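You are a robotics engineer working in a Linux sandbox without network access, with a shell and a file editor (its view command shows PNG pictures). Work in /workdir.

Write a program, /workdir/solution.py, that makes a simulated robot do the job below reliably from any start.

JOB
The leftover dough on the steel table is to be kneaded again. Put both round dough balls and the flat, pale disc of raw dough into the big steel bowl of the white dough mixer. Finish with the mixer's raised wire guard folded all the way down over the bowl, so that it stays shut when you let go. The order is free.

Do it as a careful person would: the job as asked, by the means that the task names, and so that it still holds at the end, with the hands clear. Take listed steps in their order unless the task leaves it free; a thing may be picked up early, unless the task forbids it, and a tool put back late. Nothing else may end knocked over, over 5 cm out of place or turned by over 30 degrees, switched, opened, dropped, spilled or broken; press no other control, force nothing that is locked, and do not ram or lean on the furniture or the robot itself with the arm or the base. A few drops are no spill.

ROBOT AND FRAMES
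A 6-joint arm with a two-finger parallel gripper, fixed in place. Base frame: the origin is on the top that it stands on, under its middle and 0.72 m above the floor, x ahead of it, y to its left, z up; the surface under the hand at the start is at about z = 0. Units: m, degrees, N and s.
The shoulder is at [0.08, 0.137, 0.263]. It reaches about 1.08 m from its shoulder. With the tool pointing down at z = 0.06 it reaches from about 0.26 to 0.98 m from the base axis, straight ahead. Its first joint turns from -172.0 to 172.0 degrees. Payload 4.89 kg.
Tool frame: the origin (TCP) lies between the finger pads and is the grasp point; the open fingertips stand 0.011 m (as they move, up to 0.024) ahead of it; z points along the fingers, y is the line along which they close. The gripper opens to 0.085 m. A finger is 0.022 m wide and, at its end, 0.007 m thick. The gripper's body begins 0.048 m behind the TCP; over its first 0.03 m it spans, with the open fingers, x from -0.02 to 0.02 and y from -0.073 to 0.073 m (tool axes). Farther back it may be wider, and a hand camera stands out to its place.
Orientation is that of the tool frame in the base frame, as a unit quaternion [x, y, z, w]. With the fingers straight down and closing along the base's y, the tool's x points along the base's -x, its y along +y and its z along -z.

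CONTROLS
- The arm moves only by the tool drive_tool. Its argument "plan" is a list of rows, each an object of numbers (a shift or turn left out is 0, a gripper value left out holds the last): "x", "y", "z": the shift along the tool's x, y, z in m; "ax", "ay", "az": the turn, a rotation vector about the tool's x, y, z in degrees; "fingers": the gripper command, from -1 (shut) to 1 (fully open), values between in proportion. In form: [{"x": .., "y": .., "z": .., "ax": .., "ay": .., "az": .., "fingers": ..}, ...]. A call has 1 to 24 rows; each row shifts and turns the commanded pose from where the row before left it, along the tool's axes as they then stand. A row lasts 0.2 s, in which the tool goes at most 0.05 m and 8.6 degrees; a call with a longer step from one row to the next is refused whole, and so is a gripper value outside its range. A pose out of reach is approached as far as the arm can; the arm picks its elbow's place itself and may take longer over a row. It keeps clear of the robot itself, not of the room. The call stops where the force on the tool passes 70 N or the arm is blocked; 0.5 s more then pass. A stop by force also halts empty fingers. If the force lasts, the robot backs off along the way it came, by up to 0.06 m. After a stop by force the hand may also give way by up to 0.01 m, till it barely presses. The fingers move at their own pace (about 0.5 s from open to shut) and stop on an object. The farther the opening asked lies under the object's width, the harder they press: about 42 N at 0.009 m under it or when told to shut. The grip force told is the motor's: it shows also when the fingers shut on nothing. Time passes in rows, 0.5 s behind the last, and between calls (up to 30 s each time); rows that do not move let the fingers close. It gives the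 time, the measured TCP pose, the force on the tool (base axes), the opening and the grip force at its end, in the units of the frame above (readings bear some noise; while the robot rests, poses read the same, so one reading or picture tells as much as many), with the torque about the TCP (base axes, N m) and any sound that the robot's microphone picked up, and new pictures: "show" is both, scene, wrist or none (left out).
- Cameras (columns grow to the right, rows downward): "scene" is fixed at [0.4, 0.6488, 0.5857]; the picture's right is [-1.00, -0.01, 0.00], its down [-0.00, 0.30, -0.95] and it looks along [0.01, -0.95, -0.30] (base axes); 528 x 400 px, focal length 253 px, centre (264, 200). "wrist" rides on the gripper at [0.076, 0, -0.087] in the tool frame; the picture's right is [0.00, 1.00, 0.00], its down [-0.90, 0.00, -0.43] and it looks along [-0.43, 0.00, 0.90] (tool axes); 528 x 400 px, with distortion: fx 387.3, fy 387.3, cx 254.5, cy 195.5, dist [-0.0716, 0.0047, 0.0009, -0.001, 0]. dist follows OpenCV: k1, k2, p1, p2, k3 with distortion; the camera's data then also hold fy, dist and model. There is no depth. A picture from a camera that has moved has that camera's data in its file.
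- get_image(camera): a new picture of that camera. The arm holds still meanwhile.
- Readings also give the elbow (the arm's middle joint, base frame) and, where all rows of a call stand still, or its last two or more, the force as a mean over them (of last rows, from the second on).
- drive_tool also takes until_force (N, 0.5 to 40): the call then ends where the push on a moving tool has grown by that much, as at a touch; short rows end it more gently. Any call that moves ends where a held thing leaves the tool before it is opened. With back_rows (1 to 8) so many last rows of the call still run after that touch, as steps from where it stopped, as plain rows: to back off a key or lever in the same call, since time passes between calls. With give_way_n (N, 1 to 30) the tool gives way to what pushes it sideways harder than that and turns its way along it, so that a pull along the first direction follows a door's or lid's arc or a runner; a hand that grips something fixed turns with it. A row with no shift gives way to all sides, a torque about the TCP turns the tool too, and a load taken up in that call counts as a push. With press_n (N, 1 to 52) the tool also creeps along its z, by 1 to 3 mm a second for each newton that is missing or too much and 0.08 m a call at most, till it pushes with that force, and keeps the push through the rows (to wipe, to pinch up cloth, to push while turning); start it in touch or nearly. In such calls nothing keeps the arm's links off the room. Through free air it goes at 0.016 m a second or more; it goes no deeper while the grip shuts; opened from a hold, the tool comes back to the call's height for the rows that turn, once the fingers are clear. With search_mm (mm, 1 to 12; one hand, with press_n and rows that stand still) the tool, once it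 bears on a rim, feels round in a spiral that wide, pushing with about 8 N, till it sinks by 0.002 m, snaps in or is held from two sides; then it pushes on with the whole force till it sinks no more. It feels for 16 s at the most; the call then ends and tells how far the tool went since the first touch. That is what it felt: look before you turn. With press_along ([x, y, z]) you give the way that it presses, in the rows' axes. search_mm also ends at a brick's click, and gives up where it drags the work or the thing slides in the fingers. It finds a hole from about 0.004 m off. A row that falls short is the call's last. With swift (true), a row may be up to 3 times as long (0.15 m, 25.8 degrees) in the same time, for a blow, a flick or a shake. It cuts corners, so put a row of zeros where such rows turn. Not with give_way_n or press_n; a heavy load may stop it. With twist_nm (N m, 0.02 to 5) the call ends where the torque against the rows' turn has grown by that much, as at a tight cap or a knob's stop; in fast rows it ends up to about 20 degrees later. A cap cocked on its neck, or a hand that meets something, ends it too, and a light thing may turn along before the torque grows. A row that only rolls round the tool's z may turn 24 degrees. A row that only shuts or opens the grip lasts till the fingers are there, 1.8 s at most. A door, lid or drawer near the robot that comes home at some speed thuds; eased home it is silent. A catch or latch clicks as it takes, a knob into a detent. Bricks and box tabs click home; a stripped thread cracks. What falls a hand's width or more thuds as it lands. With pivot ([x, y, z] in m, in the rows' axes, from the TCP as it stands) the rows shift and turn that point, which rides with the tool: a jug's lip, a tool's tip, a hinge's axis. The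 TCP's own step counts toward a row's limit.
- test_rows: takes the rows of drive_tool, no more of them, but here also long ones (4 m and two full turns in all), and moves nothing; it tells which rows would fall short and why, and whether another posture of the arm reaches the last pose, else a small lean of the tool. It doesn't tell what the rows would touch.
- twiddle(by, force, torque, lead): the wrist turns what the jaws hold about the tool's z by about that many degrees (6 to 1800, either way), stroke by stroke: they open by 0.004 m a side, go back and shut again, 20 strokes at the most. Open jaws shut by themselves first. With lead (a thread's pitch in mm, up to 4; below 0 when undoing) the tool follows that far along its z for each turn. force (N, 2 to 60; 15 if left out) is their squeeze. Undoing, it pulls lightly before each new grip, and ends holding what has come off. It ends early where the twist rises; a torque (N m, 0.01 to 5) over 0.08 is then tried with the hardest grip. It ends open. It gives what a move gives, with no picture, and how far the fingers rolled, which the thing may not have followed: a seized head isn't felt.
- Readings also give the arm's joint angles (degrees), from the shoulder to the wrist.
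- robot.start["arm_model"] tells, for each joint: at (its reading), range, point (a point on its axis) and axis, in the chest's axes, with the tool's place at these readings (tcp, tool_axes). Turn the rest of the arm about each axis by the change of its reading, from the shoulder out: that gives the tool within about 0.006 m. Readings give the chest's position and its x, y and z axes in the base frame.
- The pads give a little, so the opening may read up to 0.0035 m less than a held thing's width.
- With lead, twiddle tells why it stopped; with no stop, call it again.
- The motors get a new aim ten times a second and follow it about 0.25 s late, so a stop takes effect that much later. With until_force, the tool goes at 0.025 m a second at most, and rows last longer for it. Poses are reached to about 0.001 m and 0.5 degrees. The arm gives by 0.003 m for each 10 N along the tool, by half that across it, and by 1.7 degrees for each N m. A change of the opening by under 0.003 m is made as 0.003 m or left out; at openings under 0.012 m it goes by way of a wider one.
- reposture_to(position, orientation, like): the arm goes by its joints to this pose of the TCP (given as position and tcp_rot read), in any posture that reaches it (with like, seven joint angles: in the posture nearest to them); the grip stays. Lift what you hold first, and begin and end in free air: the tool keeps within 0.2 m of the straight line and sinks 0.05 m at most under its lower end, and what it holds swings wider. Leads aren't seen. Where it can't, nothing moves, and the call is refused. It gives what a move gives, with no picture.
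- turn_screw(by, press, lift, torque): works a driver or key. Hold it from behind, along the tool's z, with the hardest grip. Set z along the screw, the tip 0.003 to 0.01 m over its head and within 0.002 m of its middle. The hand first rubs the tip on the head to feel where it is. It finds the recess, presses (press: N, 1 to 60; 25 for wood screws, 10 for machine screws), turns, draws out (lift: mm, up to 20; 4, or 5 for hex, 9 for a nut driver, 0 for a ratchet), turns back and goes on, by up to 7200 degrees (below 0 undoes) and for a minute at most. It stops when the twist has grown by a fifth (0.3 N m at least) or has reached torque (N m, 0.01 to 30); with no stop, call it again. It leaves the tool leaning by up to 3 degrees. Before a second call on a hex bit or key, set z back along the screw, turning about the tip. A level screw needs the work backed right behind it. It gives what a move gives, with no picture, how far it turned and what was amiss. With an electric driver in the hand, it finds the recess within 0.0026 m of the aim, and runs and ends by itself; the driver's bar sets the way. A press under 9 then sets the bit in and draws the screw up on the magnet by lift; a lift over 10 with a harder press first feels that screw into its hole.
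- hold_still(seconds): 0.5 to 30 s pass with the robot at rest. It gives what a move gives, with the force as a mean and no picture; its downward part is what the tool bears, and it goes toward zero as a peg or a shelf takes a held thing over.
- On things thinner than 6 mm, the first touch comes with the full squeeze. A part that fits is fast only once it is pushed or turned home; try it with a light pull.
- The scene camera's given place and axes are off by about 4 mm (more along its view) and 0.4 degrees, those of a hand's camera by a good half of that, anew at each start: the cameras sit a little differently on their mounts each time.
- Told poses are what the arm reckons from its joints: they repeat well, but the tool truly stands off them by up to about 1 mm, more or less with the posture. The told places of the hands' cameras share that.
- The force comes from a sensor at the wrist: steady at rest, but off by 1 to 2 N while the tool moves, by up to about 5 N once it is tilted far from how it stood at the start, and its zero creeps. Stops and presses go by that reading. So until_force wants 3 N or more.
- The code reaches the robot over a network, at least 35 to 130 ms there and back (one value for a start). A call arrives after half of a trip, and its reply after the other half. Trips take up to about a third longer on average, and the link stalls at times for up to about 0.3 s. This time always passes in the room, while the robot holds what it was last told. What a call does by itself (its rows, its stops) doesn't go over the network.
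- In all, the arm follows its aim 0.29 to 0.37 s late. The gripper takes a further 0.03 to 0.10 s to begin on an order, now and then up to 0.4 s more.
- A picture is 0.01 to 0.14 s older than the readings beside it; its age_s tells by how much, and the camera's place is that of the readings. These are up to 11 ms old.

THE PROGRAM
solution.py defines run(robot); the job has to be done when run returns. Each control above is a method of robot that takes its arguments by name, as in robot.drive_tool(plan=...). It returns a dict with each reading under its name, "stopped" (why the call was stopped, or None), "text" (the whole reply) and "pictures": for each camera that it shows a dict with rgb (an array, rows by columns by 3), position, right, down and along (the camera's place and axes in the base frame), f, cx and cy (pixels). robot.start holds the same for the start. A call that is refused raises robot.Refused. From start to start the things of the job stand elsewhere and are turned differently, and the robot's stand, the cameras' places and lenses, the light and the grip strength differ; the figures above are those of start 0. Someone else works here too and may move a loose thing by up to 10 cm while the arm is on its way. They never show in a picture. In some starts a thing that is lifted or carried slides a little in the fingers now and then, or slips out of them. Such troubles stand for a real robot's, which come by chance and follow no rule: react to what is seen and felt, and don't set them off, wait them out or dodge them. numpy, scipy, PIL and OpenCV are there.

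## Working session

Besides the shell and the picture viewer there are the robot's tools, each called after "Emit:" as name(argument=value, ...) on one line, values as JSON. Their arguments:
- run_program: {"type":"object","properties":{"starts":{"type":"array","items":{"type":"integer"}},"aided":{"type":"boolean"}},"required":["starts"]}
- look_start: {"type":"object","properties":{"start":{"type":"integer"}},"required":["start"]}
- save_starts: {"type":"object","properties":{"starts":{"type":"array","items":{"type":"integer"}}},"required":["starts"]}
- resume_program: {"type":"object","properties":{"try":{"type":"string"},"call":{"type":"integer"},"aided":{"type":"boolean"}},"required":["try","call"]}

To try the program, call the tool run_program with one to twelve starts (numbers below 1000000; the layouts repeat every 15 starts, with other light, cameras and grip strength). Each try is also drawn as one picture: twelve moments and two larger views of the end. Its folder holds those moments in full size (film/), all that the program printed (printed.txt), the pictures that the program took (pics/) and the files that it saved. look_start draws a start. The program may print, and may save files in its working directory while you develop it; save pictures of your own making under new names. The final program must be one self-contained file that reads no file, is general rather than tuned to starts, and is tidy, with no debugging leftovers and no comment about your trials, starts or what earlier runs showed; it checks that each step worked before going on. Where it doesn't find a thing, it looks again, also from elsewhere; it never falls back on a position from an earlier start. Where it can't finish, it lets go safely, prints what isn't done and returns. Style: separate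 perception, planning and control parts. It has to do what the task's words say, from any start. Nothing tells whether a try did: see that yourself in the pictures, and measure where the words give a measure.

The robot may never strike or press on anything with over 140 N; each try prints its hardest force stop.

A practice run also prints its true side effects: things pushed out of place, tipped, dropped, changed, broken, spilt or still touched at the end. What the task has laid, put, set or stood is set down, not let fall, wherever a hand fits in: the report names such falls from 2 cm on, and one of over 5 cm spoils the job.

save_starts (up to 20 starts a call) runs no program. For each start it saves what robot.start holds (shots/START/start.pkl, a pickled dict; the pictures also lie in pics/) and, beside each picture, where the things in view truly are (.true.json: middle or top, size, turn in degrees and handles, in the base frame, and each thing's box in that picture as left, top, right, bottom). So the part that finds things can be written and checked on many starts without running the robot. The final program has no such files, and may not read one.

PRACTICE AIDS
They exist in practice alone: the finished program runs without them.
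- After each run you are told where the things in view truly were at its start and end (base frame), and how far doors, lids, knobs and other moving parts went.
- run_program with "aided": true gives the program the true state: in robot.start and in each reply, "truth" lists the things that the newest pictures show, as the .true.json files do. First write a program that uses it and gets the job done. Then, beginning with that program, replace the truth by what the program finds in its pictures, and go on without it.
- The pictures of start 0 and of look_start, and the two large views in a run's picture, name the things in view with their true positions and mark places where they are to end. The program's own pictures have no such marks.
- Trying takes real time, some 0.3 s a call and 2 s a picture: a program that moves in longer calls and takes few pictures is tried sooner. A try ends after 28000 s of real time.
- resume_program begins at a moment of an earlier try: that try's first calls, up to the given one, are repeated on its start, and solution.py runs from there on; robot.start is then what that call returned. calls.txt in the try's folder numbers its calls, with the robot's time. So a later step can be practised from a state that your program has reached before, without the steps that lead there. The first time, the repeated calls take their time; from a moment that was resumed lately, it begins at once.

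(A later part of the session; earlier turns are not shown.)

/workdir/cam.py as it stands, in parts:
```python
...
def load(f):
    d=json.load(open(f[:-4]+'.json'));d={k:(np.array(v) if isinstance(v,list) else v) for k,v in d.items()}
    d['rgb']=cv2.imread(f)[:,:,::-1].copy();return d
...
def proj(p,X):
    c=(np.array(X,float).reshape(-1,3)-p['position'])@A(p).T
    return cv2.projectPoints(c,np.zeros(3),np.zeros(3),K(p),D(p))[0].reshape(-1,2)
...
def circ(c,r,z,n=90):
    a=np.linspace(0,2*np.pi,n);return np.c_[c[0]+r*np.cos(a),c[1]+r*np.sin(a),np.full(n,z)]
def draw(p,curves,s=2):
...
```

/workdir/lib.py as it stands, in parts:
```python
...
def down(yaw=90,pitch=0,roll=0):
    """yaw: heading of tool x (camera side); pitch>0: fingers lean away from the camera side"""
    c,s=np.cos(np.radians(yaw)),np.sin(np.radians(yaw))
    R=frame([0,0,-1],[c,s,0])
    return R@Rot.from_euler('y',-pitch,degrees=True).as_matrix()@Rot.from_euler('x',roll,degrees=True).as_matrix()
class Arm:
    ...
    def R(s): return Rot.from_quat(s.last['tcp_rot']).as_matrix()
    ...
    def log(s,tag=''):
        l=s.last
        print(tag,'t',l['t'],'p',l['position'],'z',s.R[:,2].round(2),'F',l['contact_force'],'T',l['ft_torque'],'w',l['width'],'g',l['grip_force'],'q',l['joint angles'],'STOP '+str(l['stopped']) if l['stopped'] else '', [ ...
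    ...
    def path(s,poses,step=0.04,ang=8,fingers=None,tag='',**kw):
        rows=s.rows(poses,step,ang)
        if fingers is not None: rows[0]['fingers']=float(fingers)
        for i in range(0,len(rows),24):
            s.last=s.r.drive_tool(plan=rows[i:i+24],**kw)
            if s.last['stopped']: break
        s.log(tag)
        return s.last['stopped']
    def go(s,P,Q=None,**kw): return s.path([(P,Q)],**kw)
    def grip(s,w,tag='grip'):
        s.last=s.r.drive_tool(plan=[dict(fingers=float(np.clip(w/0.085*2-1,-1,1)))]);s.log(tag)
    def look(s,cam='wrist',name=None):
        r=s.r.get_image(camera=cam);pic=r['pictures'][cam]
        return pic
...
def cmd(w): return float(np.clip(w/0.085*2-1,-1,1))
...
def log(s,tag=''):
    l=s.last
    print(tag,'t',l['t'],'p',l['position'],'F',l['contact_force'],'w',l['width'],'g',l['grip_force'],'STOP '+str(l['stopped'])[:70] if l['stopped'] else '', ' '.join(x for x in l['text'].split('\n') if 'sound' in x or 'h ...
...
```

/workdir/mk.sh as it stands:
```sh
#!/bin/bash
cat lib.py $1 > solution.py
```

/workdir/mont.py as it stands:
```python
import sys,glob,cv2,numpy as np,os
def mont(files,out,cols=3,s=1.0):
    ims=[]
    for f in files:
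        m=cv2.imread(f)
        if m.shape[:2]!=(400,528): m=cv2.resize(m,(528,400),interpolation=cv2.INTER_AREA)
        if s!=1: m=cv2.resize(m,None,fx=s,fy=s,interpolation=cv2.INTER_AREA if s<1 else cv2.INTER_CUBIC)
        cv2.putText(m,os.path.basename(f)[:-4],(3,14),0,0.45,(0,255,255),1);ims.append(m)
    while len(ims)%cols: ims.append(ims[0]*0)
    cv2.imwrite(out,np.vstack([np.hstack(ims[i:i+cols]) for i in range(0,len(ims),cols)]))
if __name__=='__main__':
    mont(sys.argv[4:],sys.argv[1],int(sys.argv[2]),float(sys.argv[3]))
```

Emit:
run_program(starts=[0,2,3,6], aided=true)

```text
start 0: the program ran to its end; ended at 18 s after 12 calls; force stops 0; side effects: arepa is still touched; picture: runs/006_start0/film.png
truly, at the start (base frame, m): masa ball middle [0.326, -0.402, 0.022]; masa ball middle [0.359, -0.242, 0.02]; raw arepa middle [0.17, -0.369, 0.007]; mixer guard middle [0.237, -0.752, 0.518], turned to 134.5 degrees (shut 0.0, open 134.0)
truly, at the end (base frame, m): masa ball middle [0.326, -0.402, 0.022]; masa ball middle [0.359, -0.242, 0.02]; raw arepa middle [0.171, -0.369, 0.034]; mixer guard middle [0.237, -0.752, 0.518], turned to 134.5 degrees (shut 0.0, open 134.0); flour scoop middle [0.408, -0.065, 0.021], turned 7.0 degrees; mixer bowl middle [0.24, -0.759, 0.083], turned to 0.0 degrees (shut 0.0, open 360.0); head lock lever middle [0.496, -0.526, 0.227], turned to 0.0 degrees (shut 0.0, open 90.0)
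truly, parts that move: mixer guard turns from 0 (shut) to 134 (open) degrees: 134.5 at the start, 134.5 to 134.5 on the way, 134.5 at the end; head lock lever turns from 0 (shut) to 90 (open) degrees: 0 at the start, 0 to 0 on the way, 0 at the end; mixer bowl turns from 0 (shut) to 360 (open) degrees: 0 at the start, 0 to 0 on the way, 0 at the end
variant 1
 t 4.8 p [0.1707, -0.3498, 0.0799] F [-0.3, 0.4, -0.2] w 0.0853 g 0.1  
 t 6.3 p [0.17, -0.3684, 0.0299] F [-0.1, 0.6, 0.0] w 0.0853 g 0.1  
 t 8.1 p [0.1698, -0.3701, 0.015] F [0.1, 1.0, 9.8] w 0.0856 g 1.8  
sq t 10.7 p [0.1702, -0.3706, 0.0233] F [-0.2, 0.3, 14.0] w 0.0464 g 7.5  
       [0.17, -0.37, 0.007] 0.017
sq t 12.5 p [0.1701, -0.3706, 0.0246] F [0.5, 0.2, 15.1] w 0.0264 g 8.5  
       [0.17, -0.37, 0.008] 0.022
 t 15.2 p [0.1703, -0.3689, 0.0592] F [-0.1, 0.4, -0.9] w 0.0252 g 2.1  
       [0.171, -0.369, 0.037] 0.056
 t 18.0 p [0.1703, -0.3689, 0.0592] F [-0.1, 0.2, -1.3] w 0.0248 g 1.2  
       [0.171, -0.369, 0.034] 0.055

start 2: the program ran to its end; ended at 22 s after 16 calls; force stops 0; side effects: arepa is still touched; picture: runs/006_start2/film.png
truly, at the start (base frame, m): masa ball middle [0.326, -0.402, 0.022]; masa ball middle [0.359, -0.242, 0.02]; raw arepa middle [0.17, -0.369, 0.007]; mixer guard middle [0.237, -0.752, 0.518], turned to 134.5 degrees (shut 0.0, open 134.0)
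truly, at the end (base frame, m): masa ball middle [0.326, -0.402, 0.022]; masa ball middle [0.359, -0.242, 0.02]; raw arepa middle [0.171, -0.408, 0.032]; mixer guard middle [0.237, -0.752, 0.518], turned to 134.5 degrees (shut 0.0, open 134.0); flour scoop middle [0.36, -0.111, 0.021], turned 7.0 degrees; mixer bowl middle [0.24, -0.759, 0.083], turned to 0.0 degrees (shut 0.0, open 360.0); head lock lever middle [0.496, -0.526, 0.227], turned to 0.0 degrees (shut 0.0, open 90.0); kitchen scale tare button middle [0.214, -0.001, 0.019], slid to -0.0 (shut 0.0, open 0.002); silicone spatula middle [0.5, -0.126, 0.007], turned -90.0 degrees
truly, parts that move: mixer guard turns from 0 (shut) to 134 (open) degrees: 134.5 at the start, 134.5 to 134.5 on the way, 134.5 at the end; kitchen scale tare button slides from 0 (shut) to 2 (open) mm: -0 at the start, -0 to -0 on the way, -0 at the end; head lock lever turns from 0 (shut) to 90 (open) degrees: 0 at the start, 0 to 0 on the way, 0 at the end; mixer bowl turns from 0 (shut) to 360 (open) degrees: 0 at the start, 0 to 0 on the way, 0 at the end
variant 2
 t 4.7 p [0.1697, -0.3493, 0.0805] F [-0.2, 0.4, 0.6] w 0.0851 g 0.0  
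 t 6.0 p [0.1703, -0.3241, 0.0302] F [-0.4, -0.2, 0.9] w 0.0851 g 0.0  
 t 7.1 p [0.1701, -0.3242, 0.0125] F [-0.3, 0.8, 0.7] w 0.0851 g 0.0  
 t 10.2 p [0.1701, -0.3684, 0.0119] F [-0.6, 1.4, 0.3] w 0.0851 g 0.1  
       [0.171, -0.392, 0.007] 0.015
 t 12.2 p [0.17, -0.3884, 0.0123] F [0.1, 1.8, 0.5] w 0.0851 g 0.1  
       [0.171, -0.408, 0.007] 0.015
sq t 14.6 p [0.1701, -0.3889, 0.0218] F [0.3, 1.1, -0.3] w 0.0547 g 1.3  
       [0.171, -0.41, 0.007] 0.019
sq t 17.1 p [0.1702, -0.3886, 0.0245] F [-0.1, 1.0, -0.7] w 0.0304 g 3.2  
       [0.171, -0.411, 0.008] 0.021
 t 19.5 p [0.1704, -0.3888, 0.0646] F [0.0, 0.6, -1.1] w 0.0301 g 1.9  
       [0.171, -0.408, 0.034] 0.06
 t 22.1 p [0.1704, -0.3888, 0.0646] F [-0.1, 0.1, -1.0] w 0.0301 g 0.8  
       [0.171, -0.408, 0.032] 0.06

start 3: the program ran to its end; ended at 30 s after 26 calls; force stops 0; side effects: arepa is still touched; picture: runs/006_start3/film.png
truly, at the start (base frame, m): masa ball middle [0.326, -0.402, 0.022]; masa ball middle [0.359, -0.242, 0.02]; raw arepa middle [0.17, -0.369, 0.007]; mixer guard middle [0.237, -0.752, 0.518], turned to 134.5 degrees (shut 0.0, open 134.0)
truly, at the end (base frame, m): masa ball middle [0.326, -0.402, 0.022]; masa ball middle [0.359, -0.242, 0.02]; raw arepa middle [0.17, -0.394, 0.032]; mixer guard middle [0.237, -0.752, 0.518], turned to 134.5 degrees (shut 0.0, open 134.0); flour scoop middle [0.31, -0.065, 0.021], turned 7.0 degrees; mixer bowl middle [0.24, -0.759, 0.083], turned to 0.0 degrees (shut 0.0, open 360.0); head lock lever middle [0.496, -0.526, 0.227], turned to 0.0 degrees (shut 0.0, open 90.0); silicone spatula middle [0.45, -0.08, 0.007], turned -90.0 degrees
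truly, parts that move: mixer guard turns from 0 (shut) to 134 (open) degrees: 134.5 at the start, 134.5 to 134.5 on the way, 134.5 at the end; head lock lever turns from 0 (shut) to 90 (open) degrees: 0 at the start, 0 to 0 on the way, 0 at the end; mixer bowl turns from 0 (shut) to 360 (open) degrees: 0 at the start, 0 to 0 on the way, 0 at the end
variant 3
 t 4.9 p [0.17, -0.3495, 0.0806] F [-0.2, -0.8, 0.7] w 0.0851 g 0.1  
 t 6.3 p [0.1703, -0.3246, 0.0303] F [-0.3, -1.1, 0.8] w 0.0851 g 0.1  
 t 7.4 p [0.1702, -0.3239, 0.013] F [0.7, 0.0, 1.1] w 0.0851 g 0.1  
 t 9.3 p [0.1703, -0.3436, 0.0115] F [0.1, 1.1, 0.4] w 0.0851 g 0.0  
sq t 10.4 p [0.1703, -0.3436, 0.0176] F [0.0, 0.4, 0.1] w 0.0696 g 1.4  
sq t 11.5 p [0.1704, -0.3438, 0.0128] F [-0.2, -0.6, 0.6] w 0.0851 g 0.1  
       [0.17, -0.371, 0.007] 0.015
 t 13.1 p [0.1696, -0.3568, 0.0123] F [-0.4, 1.6, 0.6] w 0.0851 g 0.0  
sq t 14.2 p [0.1697, -0.3569, 0.0173] F [-0.3, 0.2, 1.0] w 0.0701 g 1.2  
sq t 15.3 p [0.1694, -0.357, 0.0125] F [-0.4, -0.3, 1.1] w 0.0848 g 0.1  
       [0.17, -0.377, 0.007] 0.015
 t 16.9 p [0.17, -0.3708, 0.0123] F [0.1, 1.0, 1.3] w 0.0848 g 0.1  
sq t 18.0 p [0.1702, -0.3706, 0.0174] F [-0.3, -0.3, 0.1] w 0.0696 g 1.0  
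sq t 19.1 p [0.1699, -0.3712, 0.0128] F [-0.2, -0.7, 1.0] w 0.0851 g 0.2  
       [0.17, -0.386, 0.007] 0.016
 t 20.8 p [0.1702, -0.3858, 0.0126] F [0.4, 0.6, 0.7] w 0.0851 g 0.5  
sq t 22.9 p [0.17, -0.3855, 0.0204] F [0.4, -0.3, 1.1] w 0.0557 g 2.0  
       [0.17, -0.396, 0.007] 0.019
sq t 25.1 p [0.17, -0.3856, 0.0246] F [-0.4, 0.3, 0.6] w 0.0355 g 3.6  
       [0.17, -0.396, 0.008] 0.021
 t 27.6 p [0.1701, -0.3854, 0.0643] F [-0.1, -0.6, -1.2] w 0.0347 g 1.0  
       [0.17, -0.394, 0.035] 0.059
 t 30.3 p [0.1701, -0.3854, 0.0643] F [0.1, -0.5, -0.7] w 0.0347 g 1.5  
       [0.17, -0.394, 0.032] 0.057

start 6: the program ran to its end; ended at 26 s after 21 calls; force stops 0; side effects: arepa is still touched; picture: runs/006_start6/film.png
truly, at the start (base frame, m): masa ball middle [0.326, -0.402, 0.022]; masa ball middle [0.359, -0.242, 0.02]; raw arepa middle [0.17, -0.369, 0.007]; mixer guard middle [0.237, -0.752, 0.518], turned to 134.5 degrees (shut 0.0, open 134.0)
truly, at the end (base frame, m): masa ball middle [0.326, -0.402, 0.022]; masa ball middle [0.359, -0.242, 0.02]; raw arepa middle [0.159, -0.37, 0.047]; mixer guard middle [0.237, -0.752, 0.518], turned to 134.5 degrees (shut 0.0, open 134.0); mixer bowl middle [0.24, -0.759, 0.083], turned to 0.0 degrees (shut 0.0, open 360.0); head lock lever middle [0.496, -0.526, 0.227], turned to 0.0 degrees (shut 0.0, open 90.0)
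truly, parts that move: mixer guard turns from 0 (shut) to 134 (open) degrees: 134.5 at the start, 134.5 to 134.5 on the way, 134.5 at the end; head lock lever turns from 0 (shut) to 90 (open) degrees: 0 at the start, 0 to 0 on the way, 0 at the end; mixer bowl turns from 0 (shut) to 360 (open) degrees: 0 at the start, 0 to 0 on the way, 0 at the end; kitchen scale tare button slides from 0 (shut) to 2 (open) mm: -0 at the start, -0 to -0 on the way, -0 at the end
variant 5
 t 4.8 p [0.1704, -0.3494, 0.0801] F [-0.1, -0.3, -0.1] w 0.0852 g 0.1  
 t 6.3 p [0.1818, -0.3693, 0.0375] F [-0.3, 0.0, 0.0] w 0.0852 g 0.1  
 t 7.8 p [0.1813, -0.3692, 0.0184] F [-0.6, 0.2, 1.1] w 0.0852 g 0.5  
       [0.17, -0.37, 0.007] 0.014
notch t 9.7 p [0.1697, -0.3688, 0.0244] F [1.5, 0.2, 1.5] w 0.058 g 2.1  
       [0.163, -0.37, 0.007] 0.017
 t 11.1 p [0.1724, -0.3691, 0.0488] F [-0.7, -0.2, -0.8] w 0.0608 g 0.1 STOP stopped in row 3: the held thing left the tool; the commanded pose is  
grip t 12.2 p [0.1724, -0.3691, 0.0489] F [-0.4, -0.4, -1.1] w 0.0852 g 0.1  
 t 13.4 p [0.1591, -0.3688, 0.0351] F [0.2, 0.1, -0.1] w 0.0852 g 0.1  
       [0.162, -0.37, 0.007] 0.016
 t 15.3 p [0.1589, -0.3687, 0.0127] F [-0.4, 0.0, 0.9] w 0.0852 g 0.0  
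       [0.162, -0.37, 0.007] 0.016
sq t 18.0 p [0.1592, -0.3692, 0.0206] F [-0.1, -0.3, 0.0] w 0.054 g 2.1  
       [0.16, -0.37, 0.008] 0.021
sq t 20.1 p [0.1596, -0.3691, 0.024] F [-0.2, 0.1, -1.6] w 0.0328 g 2.6  
       [0.159, -0.37, 0.011] 0.03
 t 22.6 p [0.1586, -0.3685, 0.0643] F [-0.1, 0.1, -1.9] w 0.0324 g 2.1  
       [0.159, -0.37, 0.049] 0.07
 t 25.4 p [0.1586, -0.3686, 0.0646] F [-0.3, -0.2, -1.5] w 0.0324 g 1.3  
       [0.159, -0.37, 0.047] 0.069
```

```bash
cd /workdir; F=""; for d in $(ls -d runs/* | tail -4); do cat $d/printed.txt | cut -c1-150; F="$F $(ls $d/pics/*wrist.png | tail -n 6)"; done; python3 mont.py v/a.png 6 0.5 $F
```

```text
variant 1
 t 4.8 p [0.1707, -0.3498, 0.0799] F [-0.3, 0.4, -0.2] w 0.0853 g 0.1  
 t 6.3 p [0.17, -0.3684, 0.0299] F [-0.1, 0.6, 0.0] w 0.0853 g 0.1  
 t 8.1 p [0.1698, -0.3701, 0.015] F [0.1, 1.0, 9.8] w 0.0856 g 1.8  
sq t 10.7 p [0.1702, -0.3706, 0.0233] F [-0.2, 0.3, 14.0] w 0.0464 g 7.5  
       [0.17, -0.37, 0.007] 0.017
sq t 12.5 p [0.1701, -0.3706, 0.0246] F [0.5, 0.2, 15.1] w 0.0264 g 8.5  
       [0.17, -0.37, 0.008] 0.022
 t 15.2 p [0.1703, -0.3689, 0.0592] F [-0.1, 0.4, -0.9] w 0.0252 g 2.1  
       [0.171, -0.369, 0.037] 0.056
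 t 18.0 p [0.1703, -0.3689, 0.0592] F [-0.1, 0.2, -1.3] w 0.0248 g 1.2  
       [0.171, -0.369, 0.034] 0.055
variant 2
 t 4.7 p [0.1697, -0.3493, 0.0805] F [-0.2, 0.4, 0.6] w 0.0851 g 0.0  
 t 6.0 p [0.1703, -0.3241, 0.0302] F [-0.4, -0.2, 0.9] w 0.0851 g 0.0  
 t 7.1 p [0.1701, -0.3242, 0.0125] F [-0.3, 0.8, 0.7] w 0.0851 g 0.0  
 t 10.2 p [0.1701, -0.3684, 0.0119] F [-0.6, 1.4, 0.3] w 0.0851 g 0.1  
       [0.171, -0.392, 0.007] 0.015
 t 12.2 p [0.17, -0.3884, 0.0123] F [0.1, 1.8, 0.5] w 0.0851 g 0.1  
       [0.171, -0.408, 0.007] 0.015
sq t 14.6 p [0.1701, -0.3889, 0.0218] F [0.3, 1.1, -0.3] w 0.0547 g 1.3  
       [0.171, -0.41, 0.007] 0.019
sq t 17.1 p [0.1702, -0.3886, 0.0245] F [-0.1, 1.0, -0.7] w 0.0304 g 3.2  
       [0.171, -0.411, 0.008] 0.021
 t 19.5 p [0.1704, -0.3888, 0.0646] F [0.0, 0.6, -1.1] w 0.0301 g 1.9  
       [0.171, -0.408, 0.034] 0.06
 t 22.1 p [0.1704, -0.3888, 0.0646] F [-0.1, 0.1, -1.0] w 0.0301 g 0.8  
       [0.171, -0.408, 0.032] 0.06
variant 3
 t 4.9 p [0.17, -0.3495, 0.0806] F [-0.2, -0.8, 0.7] w 0.0851 g 0.1  
 t 6.3 p [0.1703, -0.3246, 0.0303] F [-0.3, -1.1, 0.8] w 0.0851 g 0.1  
 t 7.4 p [0.1702, -0.3239, 0.013] F [0.7, 0.0, 1.1] w 0.0851 g 0.1  
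 t 9.3 p [0.1703, -0.3436, 0.0115] F [0.1, 1.1, 0.4] w 0.0851 g 0.0  
sq t 10.4 p [0.1703, -0.3436, 0.0176] F [0.0, 0.4, 0.1] w 0.0696 g 1.4  
sq t 11.5 p [0.1704, -0.3438, 0.0128] F [-0.2, -0.6, 0.6] w 0.0851 g 0.1  
       [0.17, -0.371, 0.007] 0.015
 t 13.1 p [0.1696, -0.3568, 0.0123] F [-0.4, 1.6, 0.6] w 0.0851 g 0.0  
sq t 14.2 p [0.1697, -0.3569, 0.0173] F [-0.3, 0.2, 1.0] w 0.0701 g 1.2  
sq t 15.3 p [0.1694, -0.357, 0.0125] F [-0.4, -0.3, 1.1] w 0.0848 g 0.1  
       [0.17, -0.377, 0.007] 0.015
 t 16.9 p [0.17, -0.3708, 0.0123] F [0.1, 1.0, 1.3] w 0.0848 g 0.1  
sq t 18.0 p [0.1702, -0.3706, 0.0174] F [-0.3, -0.3, 0.1] w 0.0696 g 1.0  
sq t 19.1 p [0.1699, -0.3712, 0.0128] F [-0.2, -0.7, 1.0] w 0.0851 g 0.2  
       [0.17, -0.386, 0.007] 0.016
 t 20.8 p [0.1702, -0.3858, 0.0126] F [0.4, 0.6, 0.7] w 0.0851 g 0.5  
sq t 22.9 p [0.17, -0.3855, 0.0204] F [0.4, -0.3, 1.1] w 0.0557 g 2.0  
       [0.17, -0.396, 0.007] 0.019
sq t 25.1 p [0.17, -0.3856, 0.0246] F [-0.4, 0.3, 0.6] w 0.0355 g 3.6  
       [0.17, -0.396, 0.008] 0.021
 t 27.6 p [0.1701, -0.3854, 0.0643] F [-0.1, -0.6, -1.2] w 0.0347 g 1.0  
       [0.17, -0.394, 0.035] 0.059
 t 30.3 p [0.1701, -0.3854, 0.0643] F [0.1, -0.5, -0.7] w 0.0347 g 1.5  
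       [0.17, -0.394, 0.032] 0.057
variant 5
 t 4.8 p [0.1704, -0.3494, 0.0801] F [-0.1, -0.3, -0.1] w 0.0852 g 0.1  
 t 6.3 p [0.1818, -0.3693, 0.0375] F [-0.3, 0.0, 0.0] w 0.0852 g 0.1  
 t 7.8 p [0.1813, -0.3692, 0.0184] F [-0.6, 0.2, 1.1] w 0.0852 g 0.5  
       [0.17, -0.37, 0.007] 0.014
notch t 9.7 p [0.1697, -0.3688, 0.0244] F [1.5, 0.2, 1.5] w 0.058 g 2.1  
       [0.163, -0.37, 0.007] 0.017
 t 11.1 p [0.1724, -0.3691, 0.0488] F [-0.7, -0.2, -0.8] w 0.0608 g 0.1 STOP stopped in row 3: the held thing left the tool; the commanded pose is  
grip t 12.2 p [0.1724, -0.3691, 0.0489] F [-0.4, -0.4, -1.1] w 0.0852 g 0.1  
 t 13.4 p [0.1591, -0.3688, 0.0351] F [0.2, 0.1, -0.1] w 0.0852 g 0.1  
       [0.162, -0.37, 0.007] 0.016
 t 15.3 p [0.1589, -0.3687, 0.0127] F [-0.4, 0.0, 0.9] w 0.0852 g 0.0  
       [0.162, -0.37, 0.007] 0.016
sq t 18.0 p [0.1592, -0.3692, 0.0206] F [-0.1, -0.3, 0.0] w 0.054 g 2.1  
       [0.16, -0.37, 0.008] 0.021
sq t 20.1 p [0.1596, -0.3691, 0.024] F [-0.2, 0.1, -1.6] w 0.0328 g 2.6  
       [0.159, -0.37, 0.011] 0.03
 t 22.6 p [0.1586, -0.3685, 0.0643] F [-0.1, 0.1, -1.9] w 0.0324 g 2.1  
       [0.159, -0.37, 0.049] 0.07
 t 25.4 p [0.1586, -0.3686, 0.0646] F [-0.3, -0.2, -1.5] w 0.0324 g 1.3  
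       [0.159, -0.37, 0.047] 0.069
```

View /workdir/v/a.png

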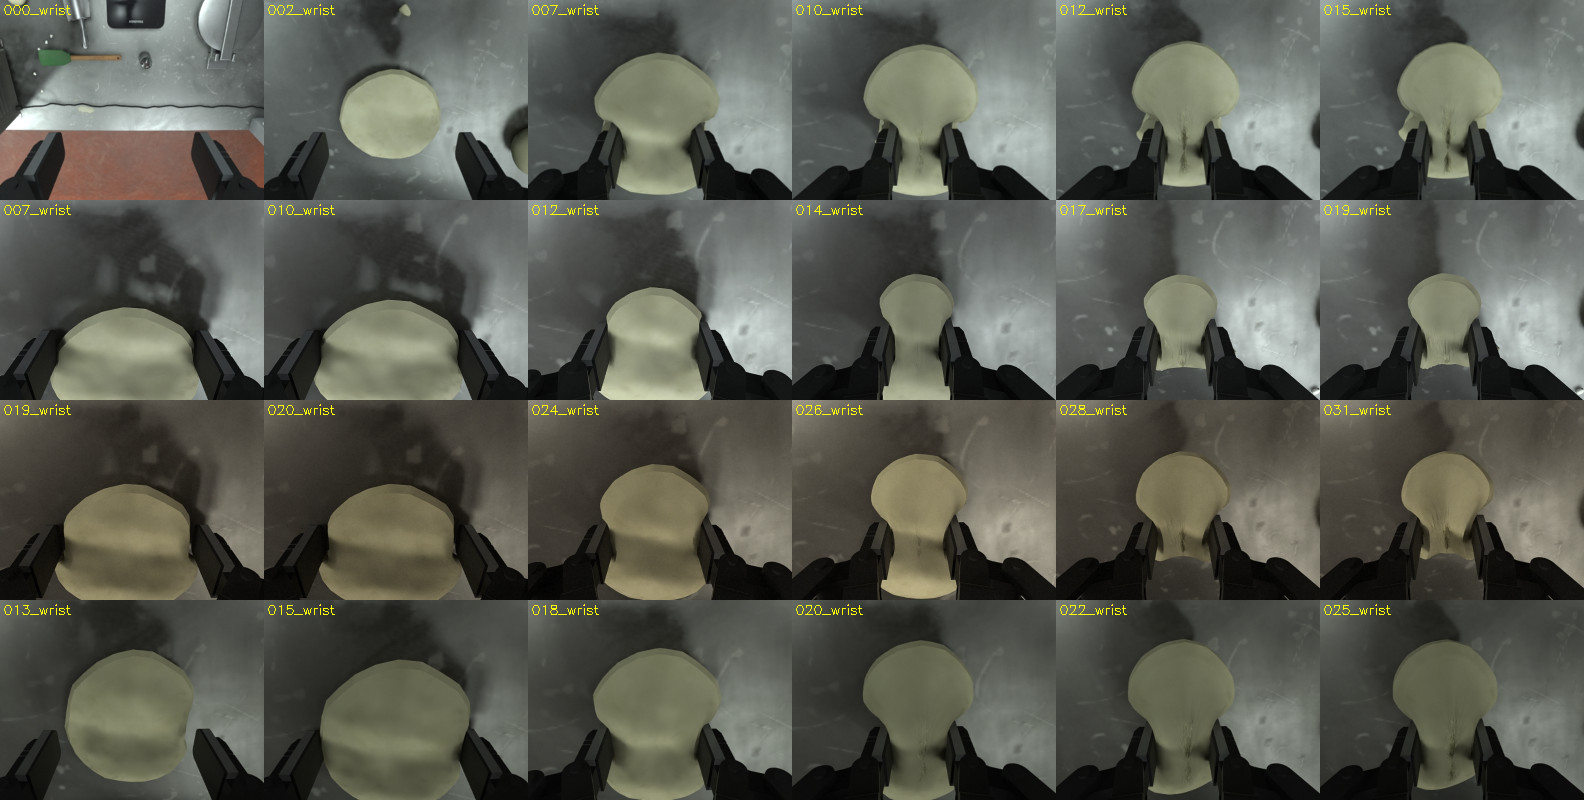

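```bash
cd /workdir; cat > e6.py <<'E'
PV=np.array([0.24,-0.777,0.409])
def arc(r,deg,dx=0): 
    t=np.radians(deg);return PV+[dx,r*np.sin(t),r*np.cos(t)]
def g(a):
    r=a.r.get_image(camera='wrist')
    print('    guard',[t['now'] for t in r['truth'] if 'guard' in t['name']])
def run(robot):
    a=Arm(robot)
    a.path([([0.26,-0.30,0.55],down(90,10)),([0.24,-0.55,0.70],down(90,50))],step=0.05);g(a)
    a.go([0.24,-0.68,0.72],down(90,45));g(a)
    a.go([0.24,-0.69,0.64],down(90,75),fingers=cmd(0.02));g(a)
    a.go(arc(0.235,0)+[0,0.03,0],down(90,80));g(a)
    a.go(arc(0.235,0)+[0,0.008,0],down(90,80),until_force=5,step=0.005);g(a)
    a.grip(0.0);g(a)
    for d0 in (0,10,20,30):
        a.path([(arc(0.235,d)+down(90,80+d*0.5)[:,2]*-0.008,down(90,80+d*0.5)) for d in np.arange(d0+2,d0+11,2)]);print(a.last['ft_torque'],a.last['joint angles'])
        g(a)
    a.grip(0.02);g(a)
    a.go(a.p-a.R[:,2]*0.02,step=0.005);g(a)
    a.go(a.p-a.R[:,2]*0.08,step=0.01);g(a);a.look('scene')
    a.last=robot.hold_still(seconds=2);a.log();g(a)
E
./mk.sh e6.py
```

```text
(no output)
```

Emit:
run_program(starts=[0], aided=true)

```text
start 0: the program ran to its end; ended at 30 s after 29 calls; force stops 0; side effects: mixer guard is still touched; picture: runs/007_start0/film.png
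truly, at the start (base frame, m): masa ball middle [0.326, -0.402, 0.022]; masa ball middle [0.359, -0.242, 0.02]; raw arepa middle [0.17, -0.369, 0.007]; mixer guard middle [0.237, -0.752, 0.518], turned to 134.5 degrees (shut 0.0, open 134.0)
truly, at the end (base frame, m): masa ball middle [0.326, -0.402, 0.022]; masa ball middle [0.359, -0.242, 0.02]; raw arepa middle [0.17, -0.369, 0.007]; mixer guard middle [0.237, -0.674, 0.453], turned to 80.6 degrees (shut 0.0, open 134.0); grinder pusher middle [0.631, -0.546, 0.481], turned -90.0 degrees; head lock lever middle [0.496, -0.526, 0.227], turned to 0.0 degrees (shut 0.0, open 90.0); feed tray middle [0.631, -0.447, 0.383], turned -90.0 degrees
truly, parts that move: mixer guard turns from 0 (shut) to 134 (open) degrees: 134.5 at the start, 80.6 to 134.5 on the way, 80.6 at the end; head lock lever turns from 0 (shut) to 90 (open) degrees: 0 at the start, 0 to 0 on the way, 0 at the end
 t 4.5 p [0.2395, -0.5501, 0.6997] F [-1.3, -0.3, 1.4] w 0.0853 g 0.1  
    guard [134.5]
 t 6.2 p [0.2406, -0.6799, 0.7208] F [-0.7, 0.0, 1.4] w 0.0853 g 0.0  
    guard [134.5]
 t 8.0 p [0.2399, -0.6892, 0.6406] F [-2.0, -1.6, 2.3] w 0.0196 g 0.0  
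    guard [134.5]
 t 9.3 p [0.2405, -0.7474, 0.6437] F [-2.7, -0.9, 2.7] w 0.0196 g 0.0  
    guard [134.5]
 t 11.3 p [0.2392, -0.7687, 0.6441] F [-2.6, -0.8, 2.3] w 0.0196 g 0.0  
    guard [134.5]
grip t 12.6 p [0.2401, -0.7689, 0.644] F [0.0, -1.0, 2.3] w 0.0036 g 38.4  
    guard [134.5]
 t 14.6 p [0.2399, -0.7285, 0.6396] F [-0.7, -3.2, 3.0] w 0.0036 g 38.7  
[0.16, -0.04, 0.48] [-84.7, 16.1, 0.0, 90.5, 192.1, 95.3, 0.5]
    guard [124.5]
 t 16.5 p [0.2403, -0.6892, 0.6285] F [-2.2, -6.4, -3.8] w 0.0036 g 38.5  
[0.16, -0.03, 0.43] [-84.0, 13.5, 0.0, 98.4, 201.6, 96.3, 0.1]
    guard [114.4]
 t 18.4 p [0.2401, -0.6526, 0.611] F [0.5, -9.5, -6.1] w 0.0036 g 38.5  
[0.09, 0.05, 0.52] [-84.0, 12.6, 0.0, 106.0, 213.7, 95.6, -0.7]
    guard [104.4]
 t 20.4 p [0.2402, -0.6192, 0.5874] F [0.8, -14.1, -7.1] w 0.0036 g 38.1  
[0.17, 0.09, 0.59] [-83.3, 13.2, 0.0, 112.4, 225.2, 96.6, -1.1]
    guard [94.3]
grip t 22.6 p [0.24, -0.6178, 0.5874] F [-4.5, 0.5, 0.8] w 0.0172 g 0.1  
    guard [90.2]
 t 24.3 p [0.2402, -0.5986, 0.5854] F [-3.9, -8.9, -6.1] w 0.0196 g 0.0  
    guard [87.5]
 t 27.1 p [0.2404, -0.5154, 0.5762] F [-4.6, 0.3, 0.6] w 0.02 g 0.0  
    guard [80.6]
 t 29.9 p [0.2405, -0.5153, 0.5762] F [-4.5, 0.4, 1.0] w 0.02 g 0.0  
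    guard [80.6]
```

```bash
cd /workdir; d=$(ls -d runs/* | tail -1); head -12 $d/printed.txt | cut -c1-150; python3 mont.py v/a.png 4 0.75 $(ls $d/pics/*.png | tail -n +3)
```

```text
 t 4.5 p [0.2395, -0.5501, 0.6997] F [-1.3, -0.3, 1.4] w 0.0853 g 0.1  
    guard [134.5]
 t 6.2 p [0.2406, -0.6799, 0.7208] F [-0.7, 0.0, 1.4] w 0.0853 g 0.0  
    guard [134.5]
 t 8.0 p [0.2399, -0.6892, 0.6406] F [-2.0, -1.6, 2.3] w 0.0196 g 0.0  
    guard [134.5]
 t 9.3 p [0.2405, -0.7474, 0.6437] F [-2.7, -0.9, 2.7] w 0.0196 g 0.0  
    guard [134.5]
 t 11.3 p [0.2392, -0.7687, 0.6441] F [-2.6, -0.8, 2.3] w 0.0196 g 0.0  
    guard [134.5]
grip t 12.6 p [0.2401, -0.7689, 0.644] F [0.0, -1.0, 2.3] w 0.0036 g 38.4  
    guard [134.5]
```

View /workdir/v/a.png

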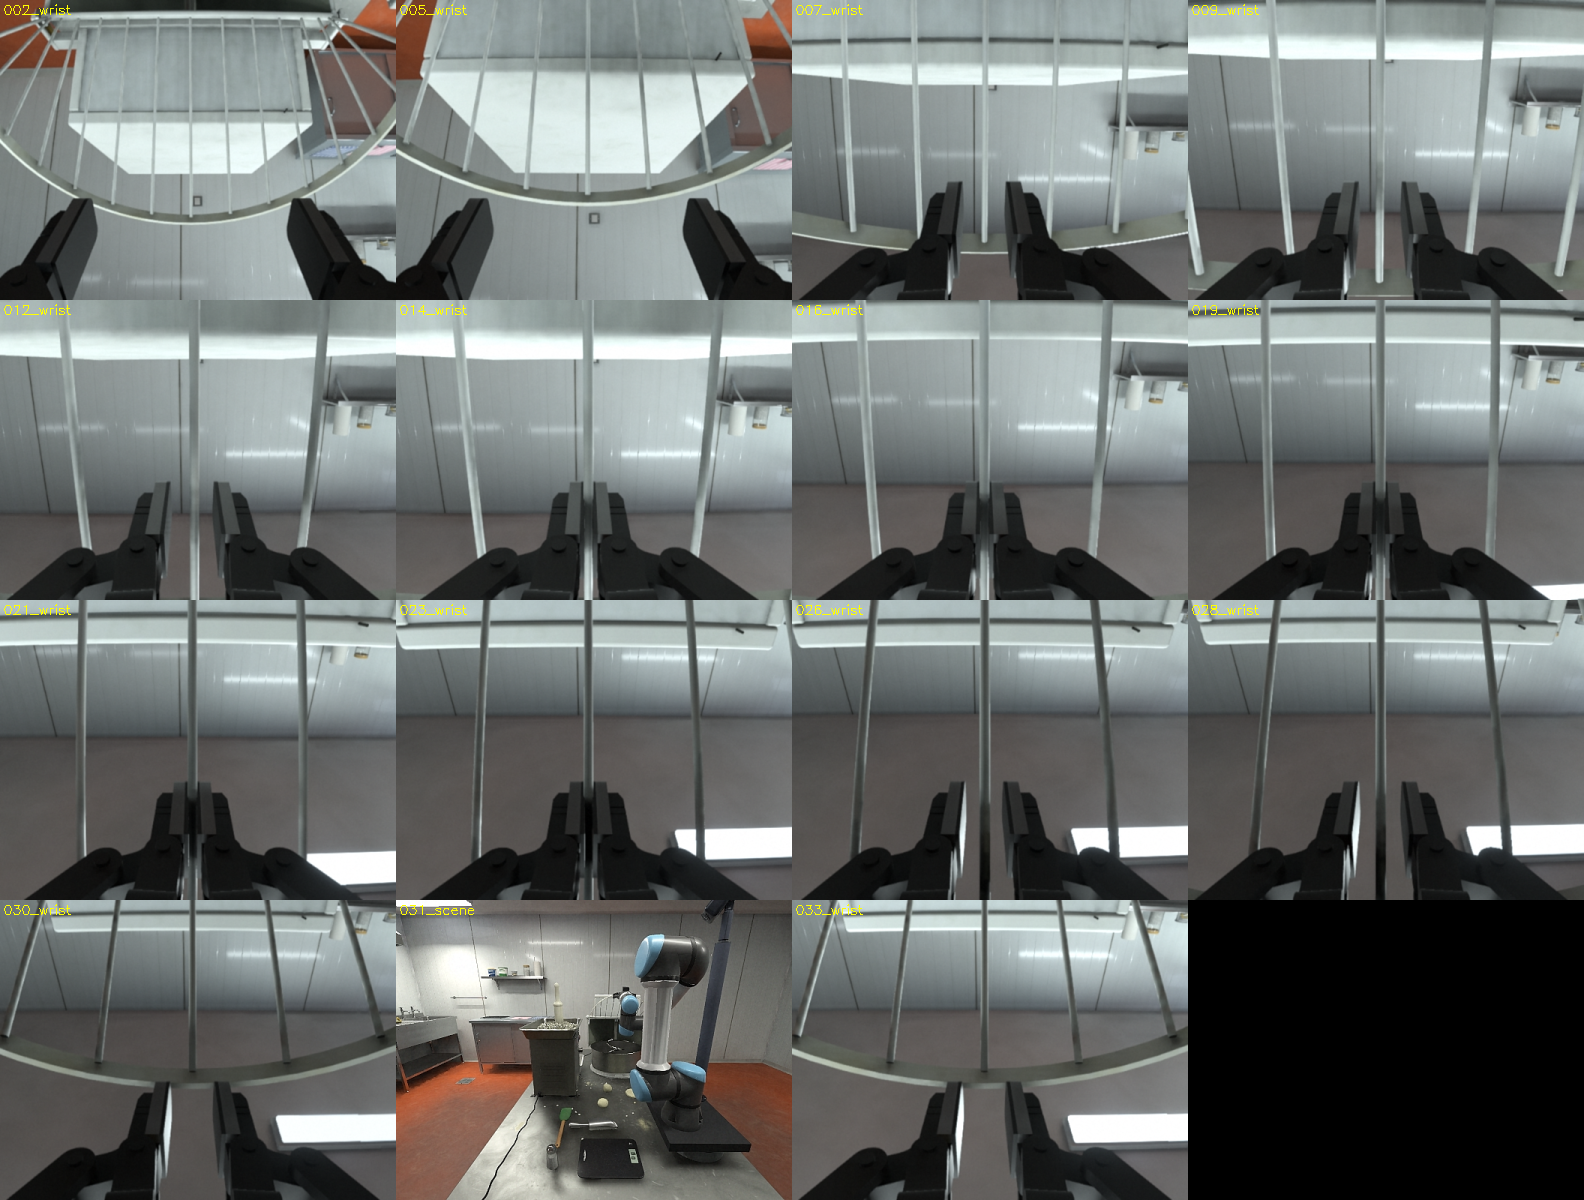

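```bash
cd /workdir; cat > e7.py <<'E'
def g(a):
    r=a.r.get_image(camera='scene')
    print('    guard',r['t'] if 't' in r else '',[t['now'] for t in r['truth'] if 'guard' in t['name']])
def run(robot):
    a=Arm(robot)
    a.go(a.p+[0,0.0,-0.01],step=0.005);g(a)
    a.go(a.p+[0,0.01,-0.01],step=0.005);g(a)
    a.go(a.p+[0,0.08,0],step=0.04);g(a);g(a);g(a)
    a.last=robot.hold_still(seconds=2);a.log();g(a)
    a.go([0.24,-0.40,0.55],down(90,40));a.look();g(a)
    a.go([0.24,-0.45,0.35],down(90,30));a.look()
E
./mk.sh e7.py; tail -3 runs/007_start0/calls.txt
```

```text
27 27.3 s get_image
28 29.9 s hold_still
29 30.1 s get_image
```

Emit:
resume_program(try="007_start0", call=28, aided=true)

```text
start 0: the program ran to its end; ended at 42 s after 15 calls; force stops 0; side effects: none; picture: runs/008_start0/film.png
truly, at the start (base frame, m): masa ball middle [0.326, -0.402, 0.022]; masa ball middle [0.359, -0.242, 0.02]; raw arepa middle [0.17, -0.369, 0.007]; mixer guard middle [0.237, -0.752, 0.518], turned to 134.5 degrees (shut 0.0, open 134.0)
truly, at the end (base frame, m): masa ball middle [0.326, -0.402, 0.022]; mixer bowl top [0.24, -0.759, 0.036], turned -90.0 degrees; masa ball middle [0.359, -0.242, 0.02]; raw arepa middle [0.17, -0.369, 0.007]; mixer guard middle [0.237, -0.717, 0.315], turned to -0.0 degrees (shut 0.0, open 134.0); head lock lever middle [0.496, -0.526, 0.227], turned to 0.0 degrees (shut 0.0, open 90.0); feed tray middle [0.631, -0.447, 0.383], turned -90.0 degrees; mixer bowl middle [0.24, -0.759, 0.083], turned to 0.0 degrees (shut 0.0, open 360.0); grinder pusher middle [0.631, -0.546, 0.481], turned -90.0 degrees; dough spiral middle [0.243, -0.849, 0.188], turned to 0.0 degrees (shut 0.0, open 360.0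)
truly, parts that move: mixer guard turns from 0 (shut) to 134 (open) degrees: 134.5 at the start, -0 to 134.5 on the way, -0 at the end; head lock lever turns from 0 (shut) to 90 (open) degrees: 0 at the start, 0 to 0 on the way, 0 at the end; grinder start button slides from 0 (shut) to 4 (open) mm: -0 at the start, -0 to -0 on the way, -0 at the end; mixer bowl turns from 0 (shut) to 360 (open) degrees: 0 at the start, 0 to 0 on the way, 0 at the end; dough spiral turns from 0 (shut) to 360 (open) degrees: 0 at the start, 0 to 0 on the way, 0 at the end; mixer bowl turns from 0 (shut) to 360 (open) degrees: 0 at the start, 0 to 0 on the way, 0 at the end
 t 31.3 p [0.2403, -0.5119, 0.5684] F [-3.8, 9.2, 6.2] w 0.02 g 0.1  
    guard  [79.2]
 t 32.9 p [0.2402, -0.505, 0.5565] F [-4.0, 1.6, 2.1] w 0.02 g 0.2  
    guard  [76.6]
 t 34.4 p [0.2401, -0.4262, 0.5562] F [-4.0, -2.9, 1.8] w 0.02 g 0.1  heard: thud
    guard  [-0.0]
    guard  [-0.0]
    guard  [-0.0]
 t 37.5 p [0.2402, -0.4264, 0.5562] F [-3.7, -3.0, 2.1] w 0.02 g 0.1  
    guard  [-0.0]
 t 40.0 p [0.2407, -0.4001, 0.5491] F [-1.0, -0.9, 1.9] w 0.02 g 0.1  
    guard  [-0.0]
 t 42.3 p [0.2411, -0.4496, 0.3504] F [-0.2, -0.3, 1.3] w 0.02 g 0.2
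```

```bash
cd /workdir; d=$(ls -d runs/* | tail -1); python3 mont.py v/a.png 3 1 $(ls $d/pics/*.png | tail -n 3)
```

```text
(no output)
```

View /workdir/v/a.png

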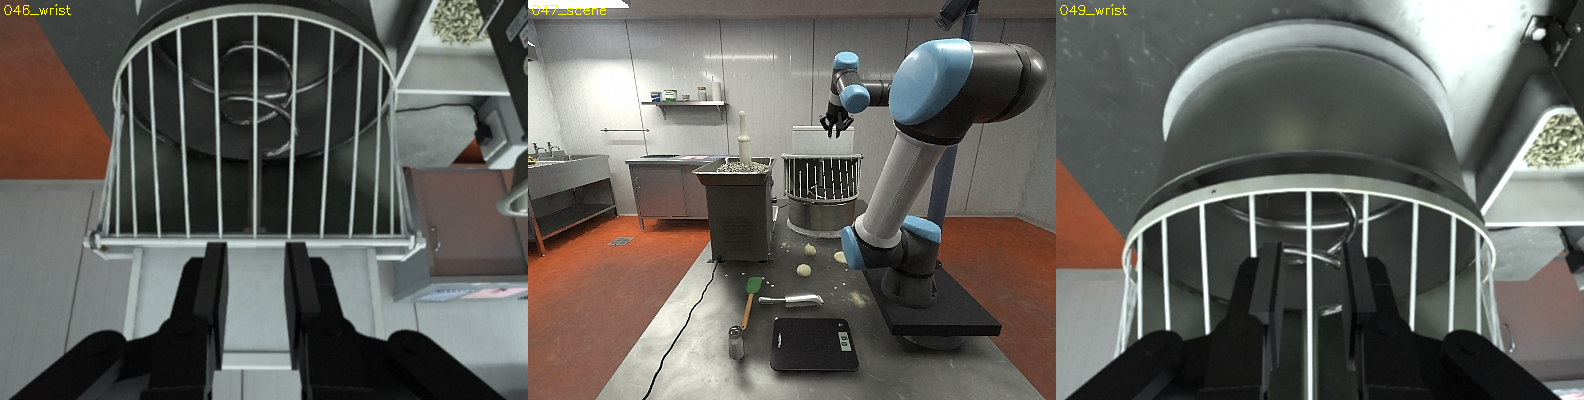

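```bash
cd /workdir; python3 - <<'E'
from cam import *
PV=np.array([0.24,-0.777,0.409])
def G(X,deg):
    # X in closed state, relative to pivot
    t=np.radians(deg);R=np.array([[1,0,0],[0,np.cos(t),-np.sin(t)],[0,np.sin(t),np.cos(t)]])
    return np.array(X)@R.T+PV
a=np.linspace(0,np.pi,61)
def band(r,z,y0=0): return np.c_[r*np.cos(a),y0+r*np.sin(a),np.full(len(a),z)]
L=[('runs/008_start0/pics/049_wrist.png',0),('runs/008_start0/pics/046_wrist.png',0),('runs/007_start0/pics/002_wrist.png',134.5),('runs/007_start0/pics/005_wrist.png',134.5)]
ims=[]
for f,d in L:
    p=load(f)
    ims.append(draw(p,[G(band(0.207,-0.193),d),G(band(0.207,-0.207),d),circ((0.24,-0.759),0.195,0.187)],1.5))
cv2.imwrite('v/a.png',np.vstack([np.hstack(ims[:2]),np.hstack(ims[2:])]))
E
```

```text
(no output)
```

View /workdir/v/a.png

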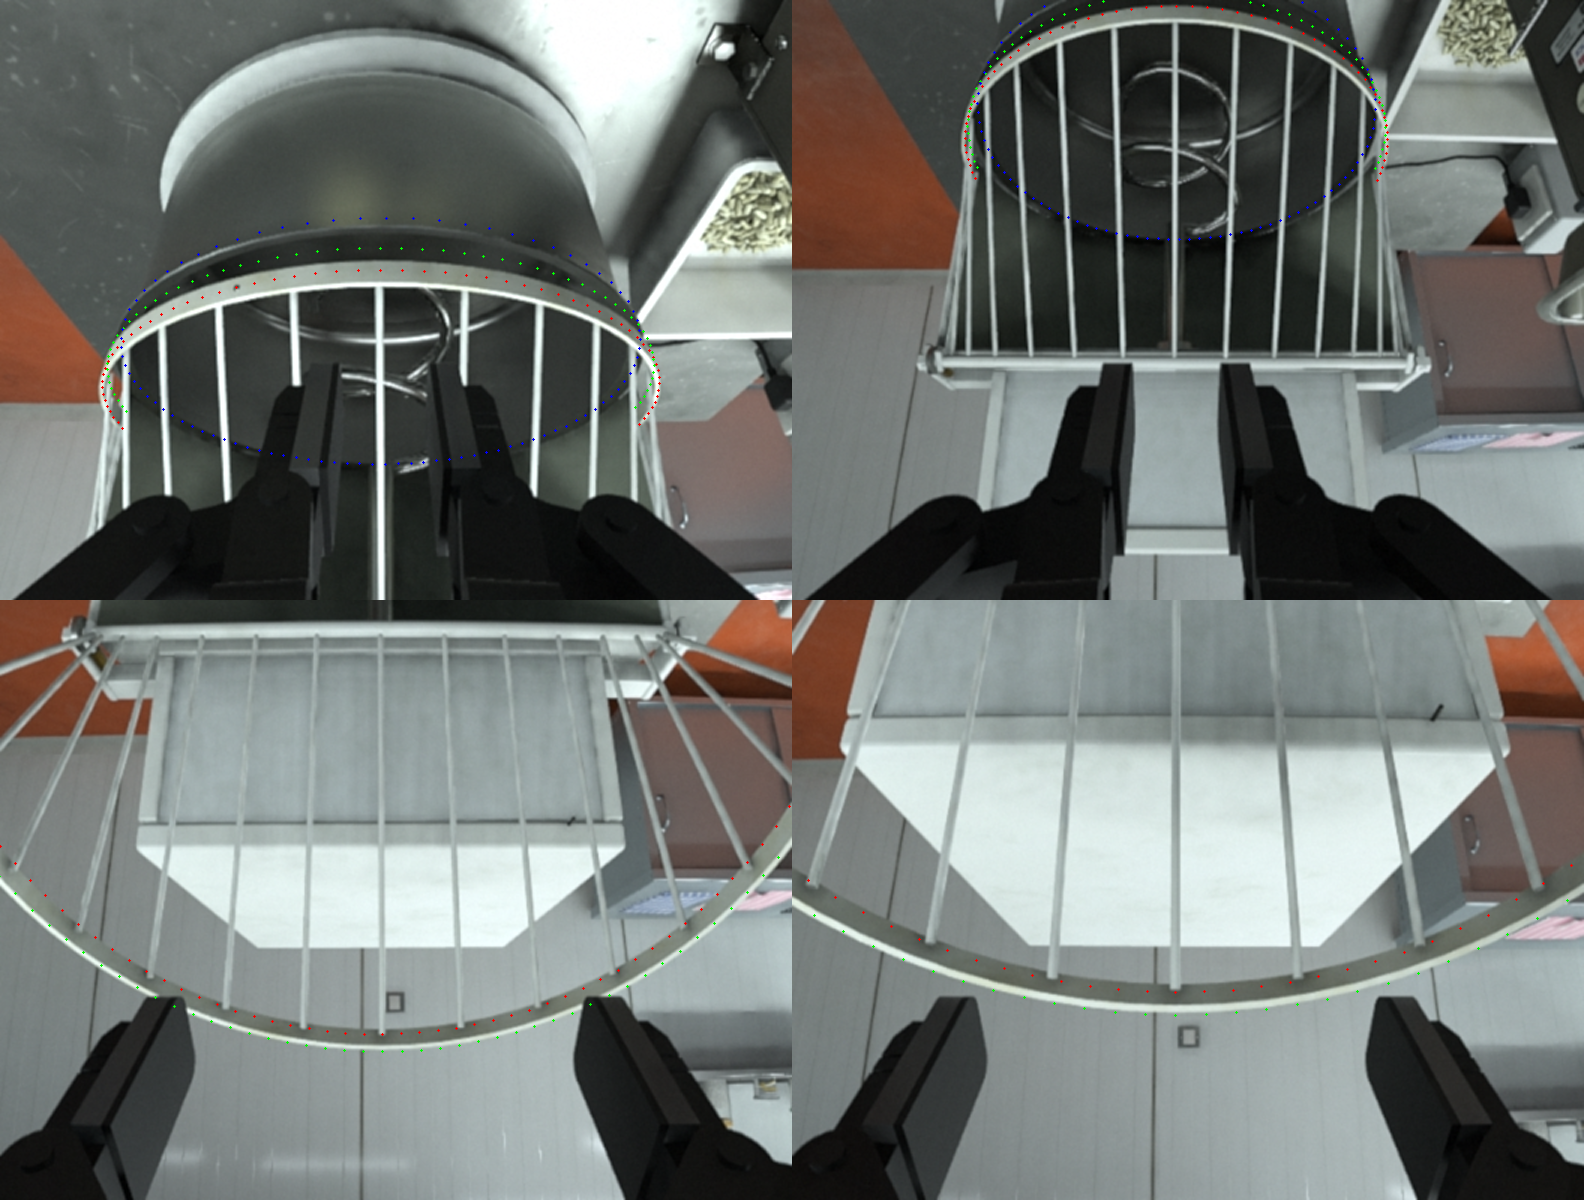

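```bash
cd /workdir; python3 - <<'E'
from cam import *
import pickle
from scipy.spatial.transform import Rotation as Rot
def view(p,P,R,ax,s=6):
    c=proj(p,[P+R@[0,0,-0.13]])[0];x0,y0=int(c[0]-65),int(max(0,c[1]-95))
    m=cv2.resize(p['rgb'][y0:y0+190,x0:x0+130,::-1],None,fx=s,fy=s,interpolation=cv2.INTER_CUBIC)
    m=(255*(m/255.)**0.6).astype(np.uint8)
    for a in np.arange(-0.12,0.121,0.02):
        for z in np.arange(-0.30,0.021,0.02):
            v=np.zeros(3);v[ax]=a;v[2]=z
            u=(proj(p,[P+R@v])[0]-[x0,y0]+.5)*s
            big=abs(a)<1e-6 or abs(abs(a)-.1)<1e-6 or min(abs(z-k) for k in (0,-.1,-.2))<1e-6
            cv2.circle(m,(int(u[0]),int(u[1])),2,(0,0,255) if big else (0,255,0),-1)
    return cv2.copyMakeBorder(m,0,190*s-m.shape[0],0,130*s-m.shape[1],0)
d=pickle.load(open('shots/3/start.pkl','rb'))
a=view(d['pictures']['scene'],np.array(d['position']),Rot.from_quat(d['tcp_rot']).as_matrix(),0)
b=view(load('runs/002_start0/pics/003_scene.png'),np.array([0.3299,-0.1503,0.56]),Rot.from_quat([0.708,0.706,0.003,0.001]).as_matrix(),1)
cv2.imwrite('v/a.png',np.hstack([a,b]))
E
```

```text
(no output)
```

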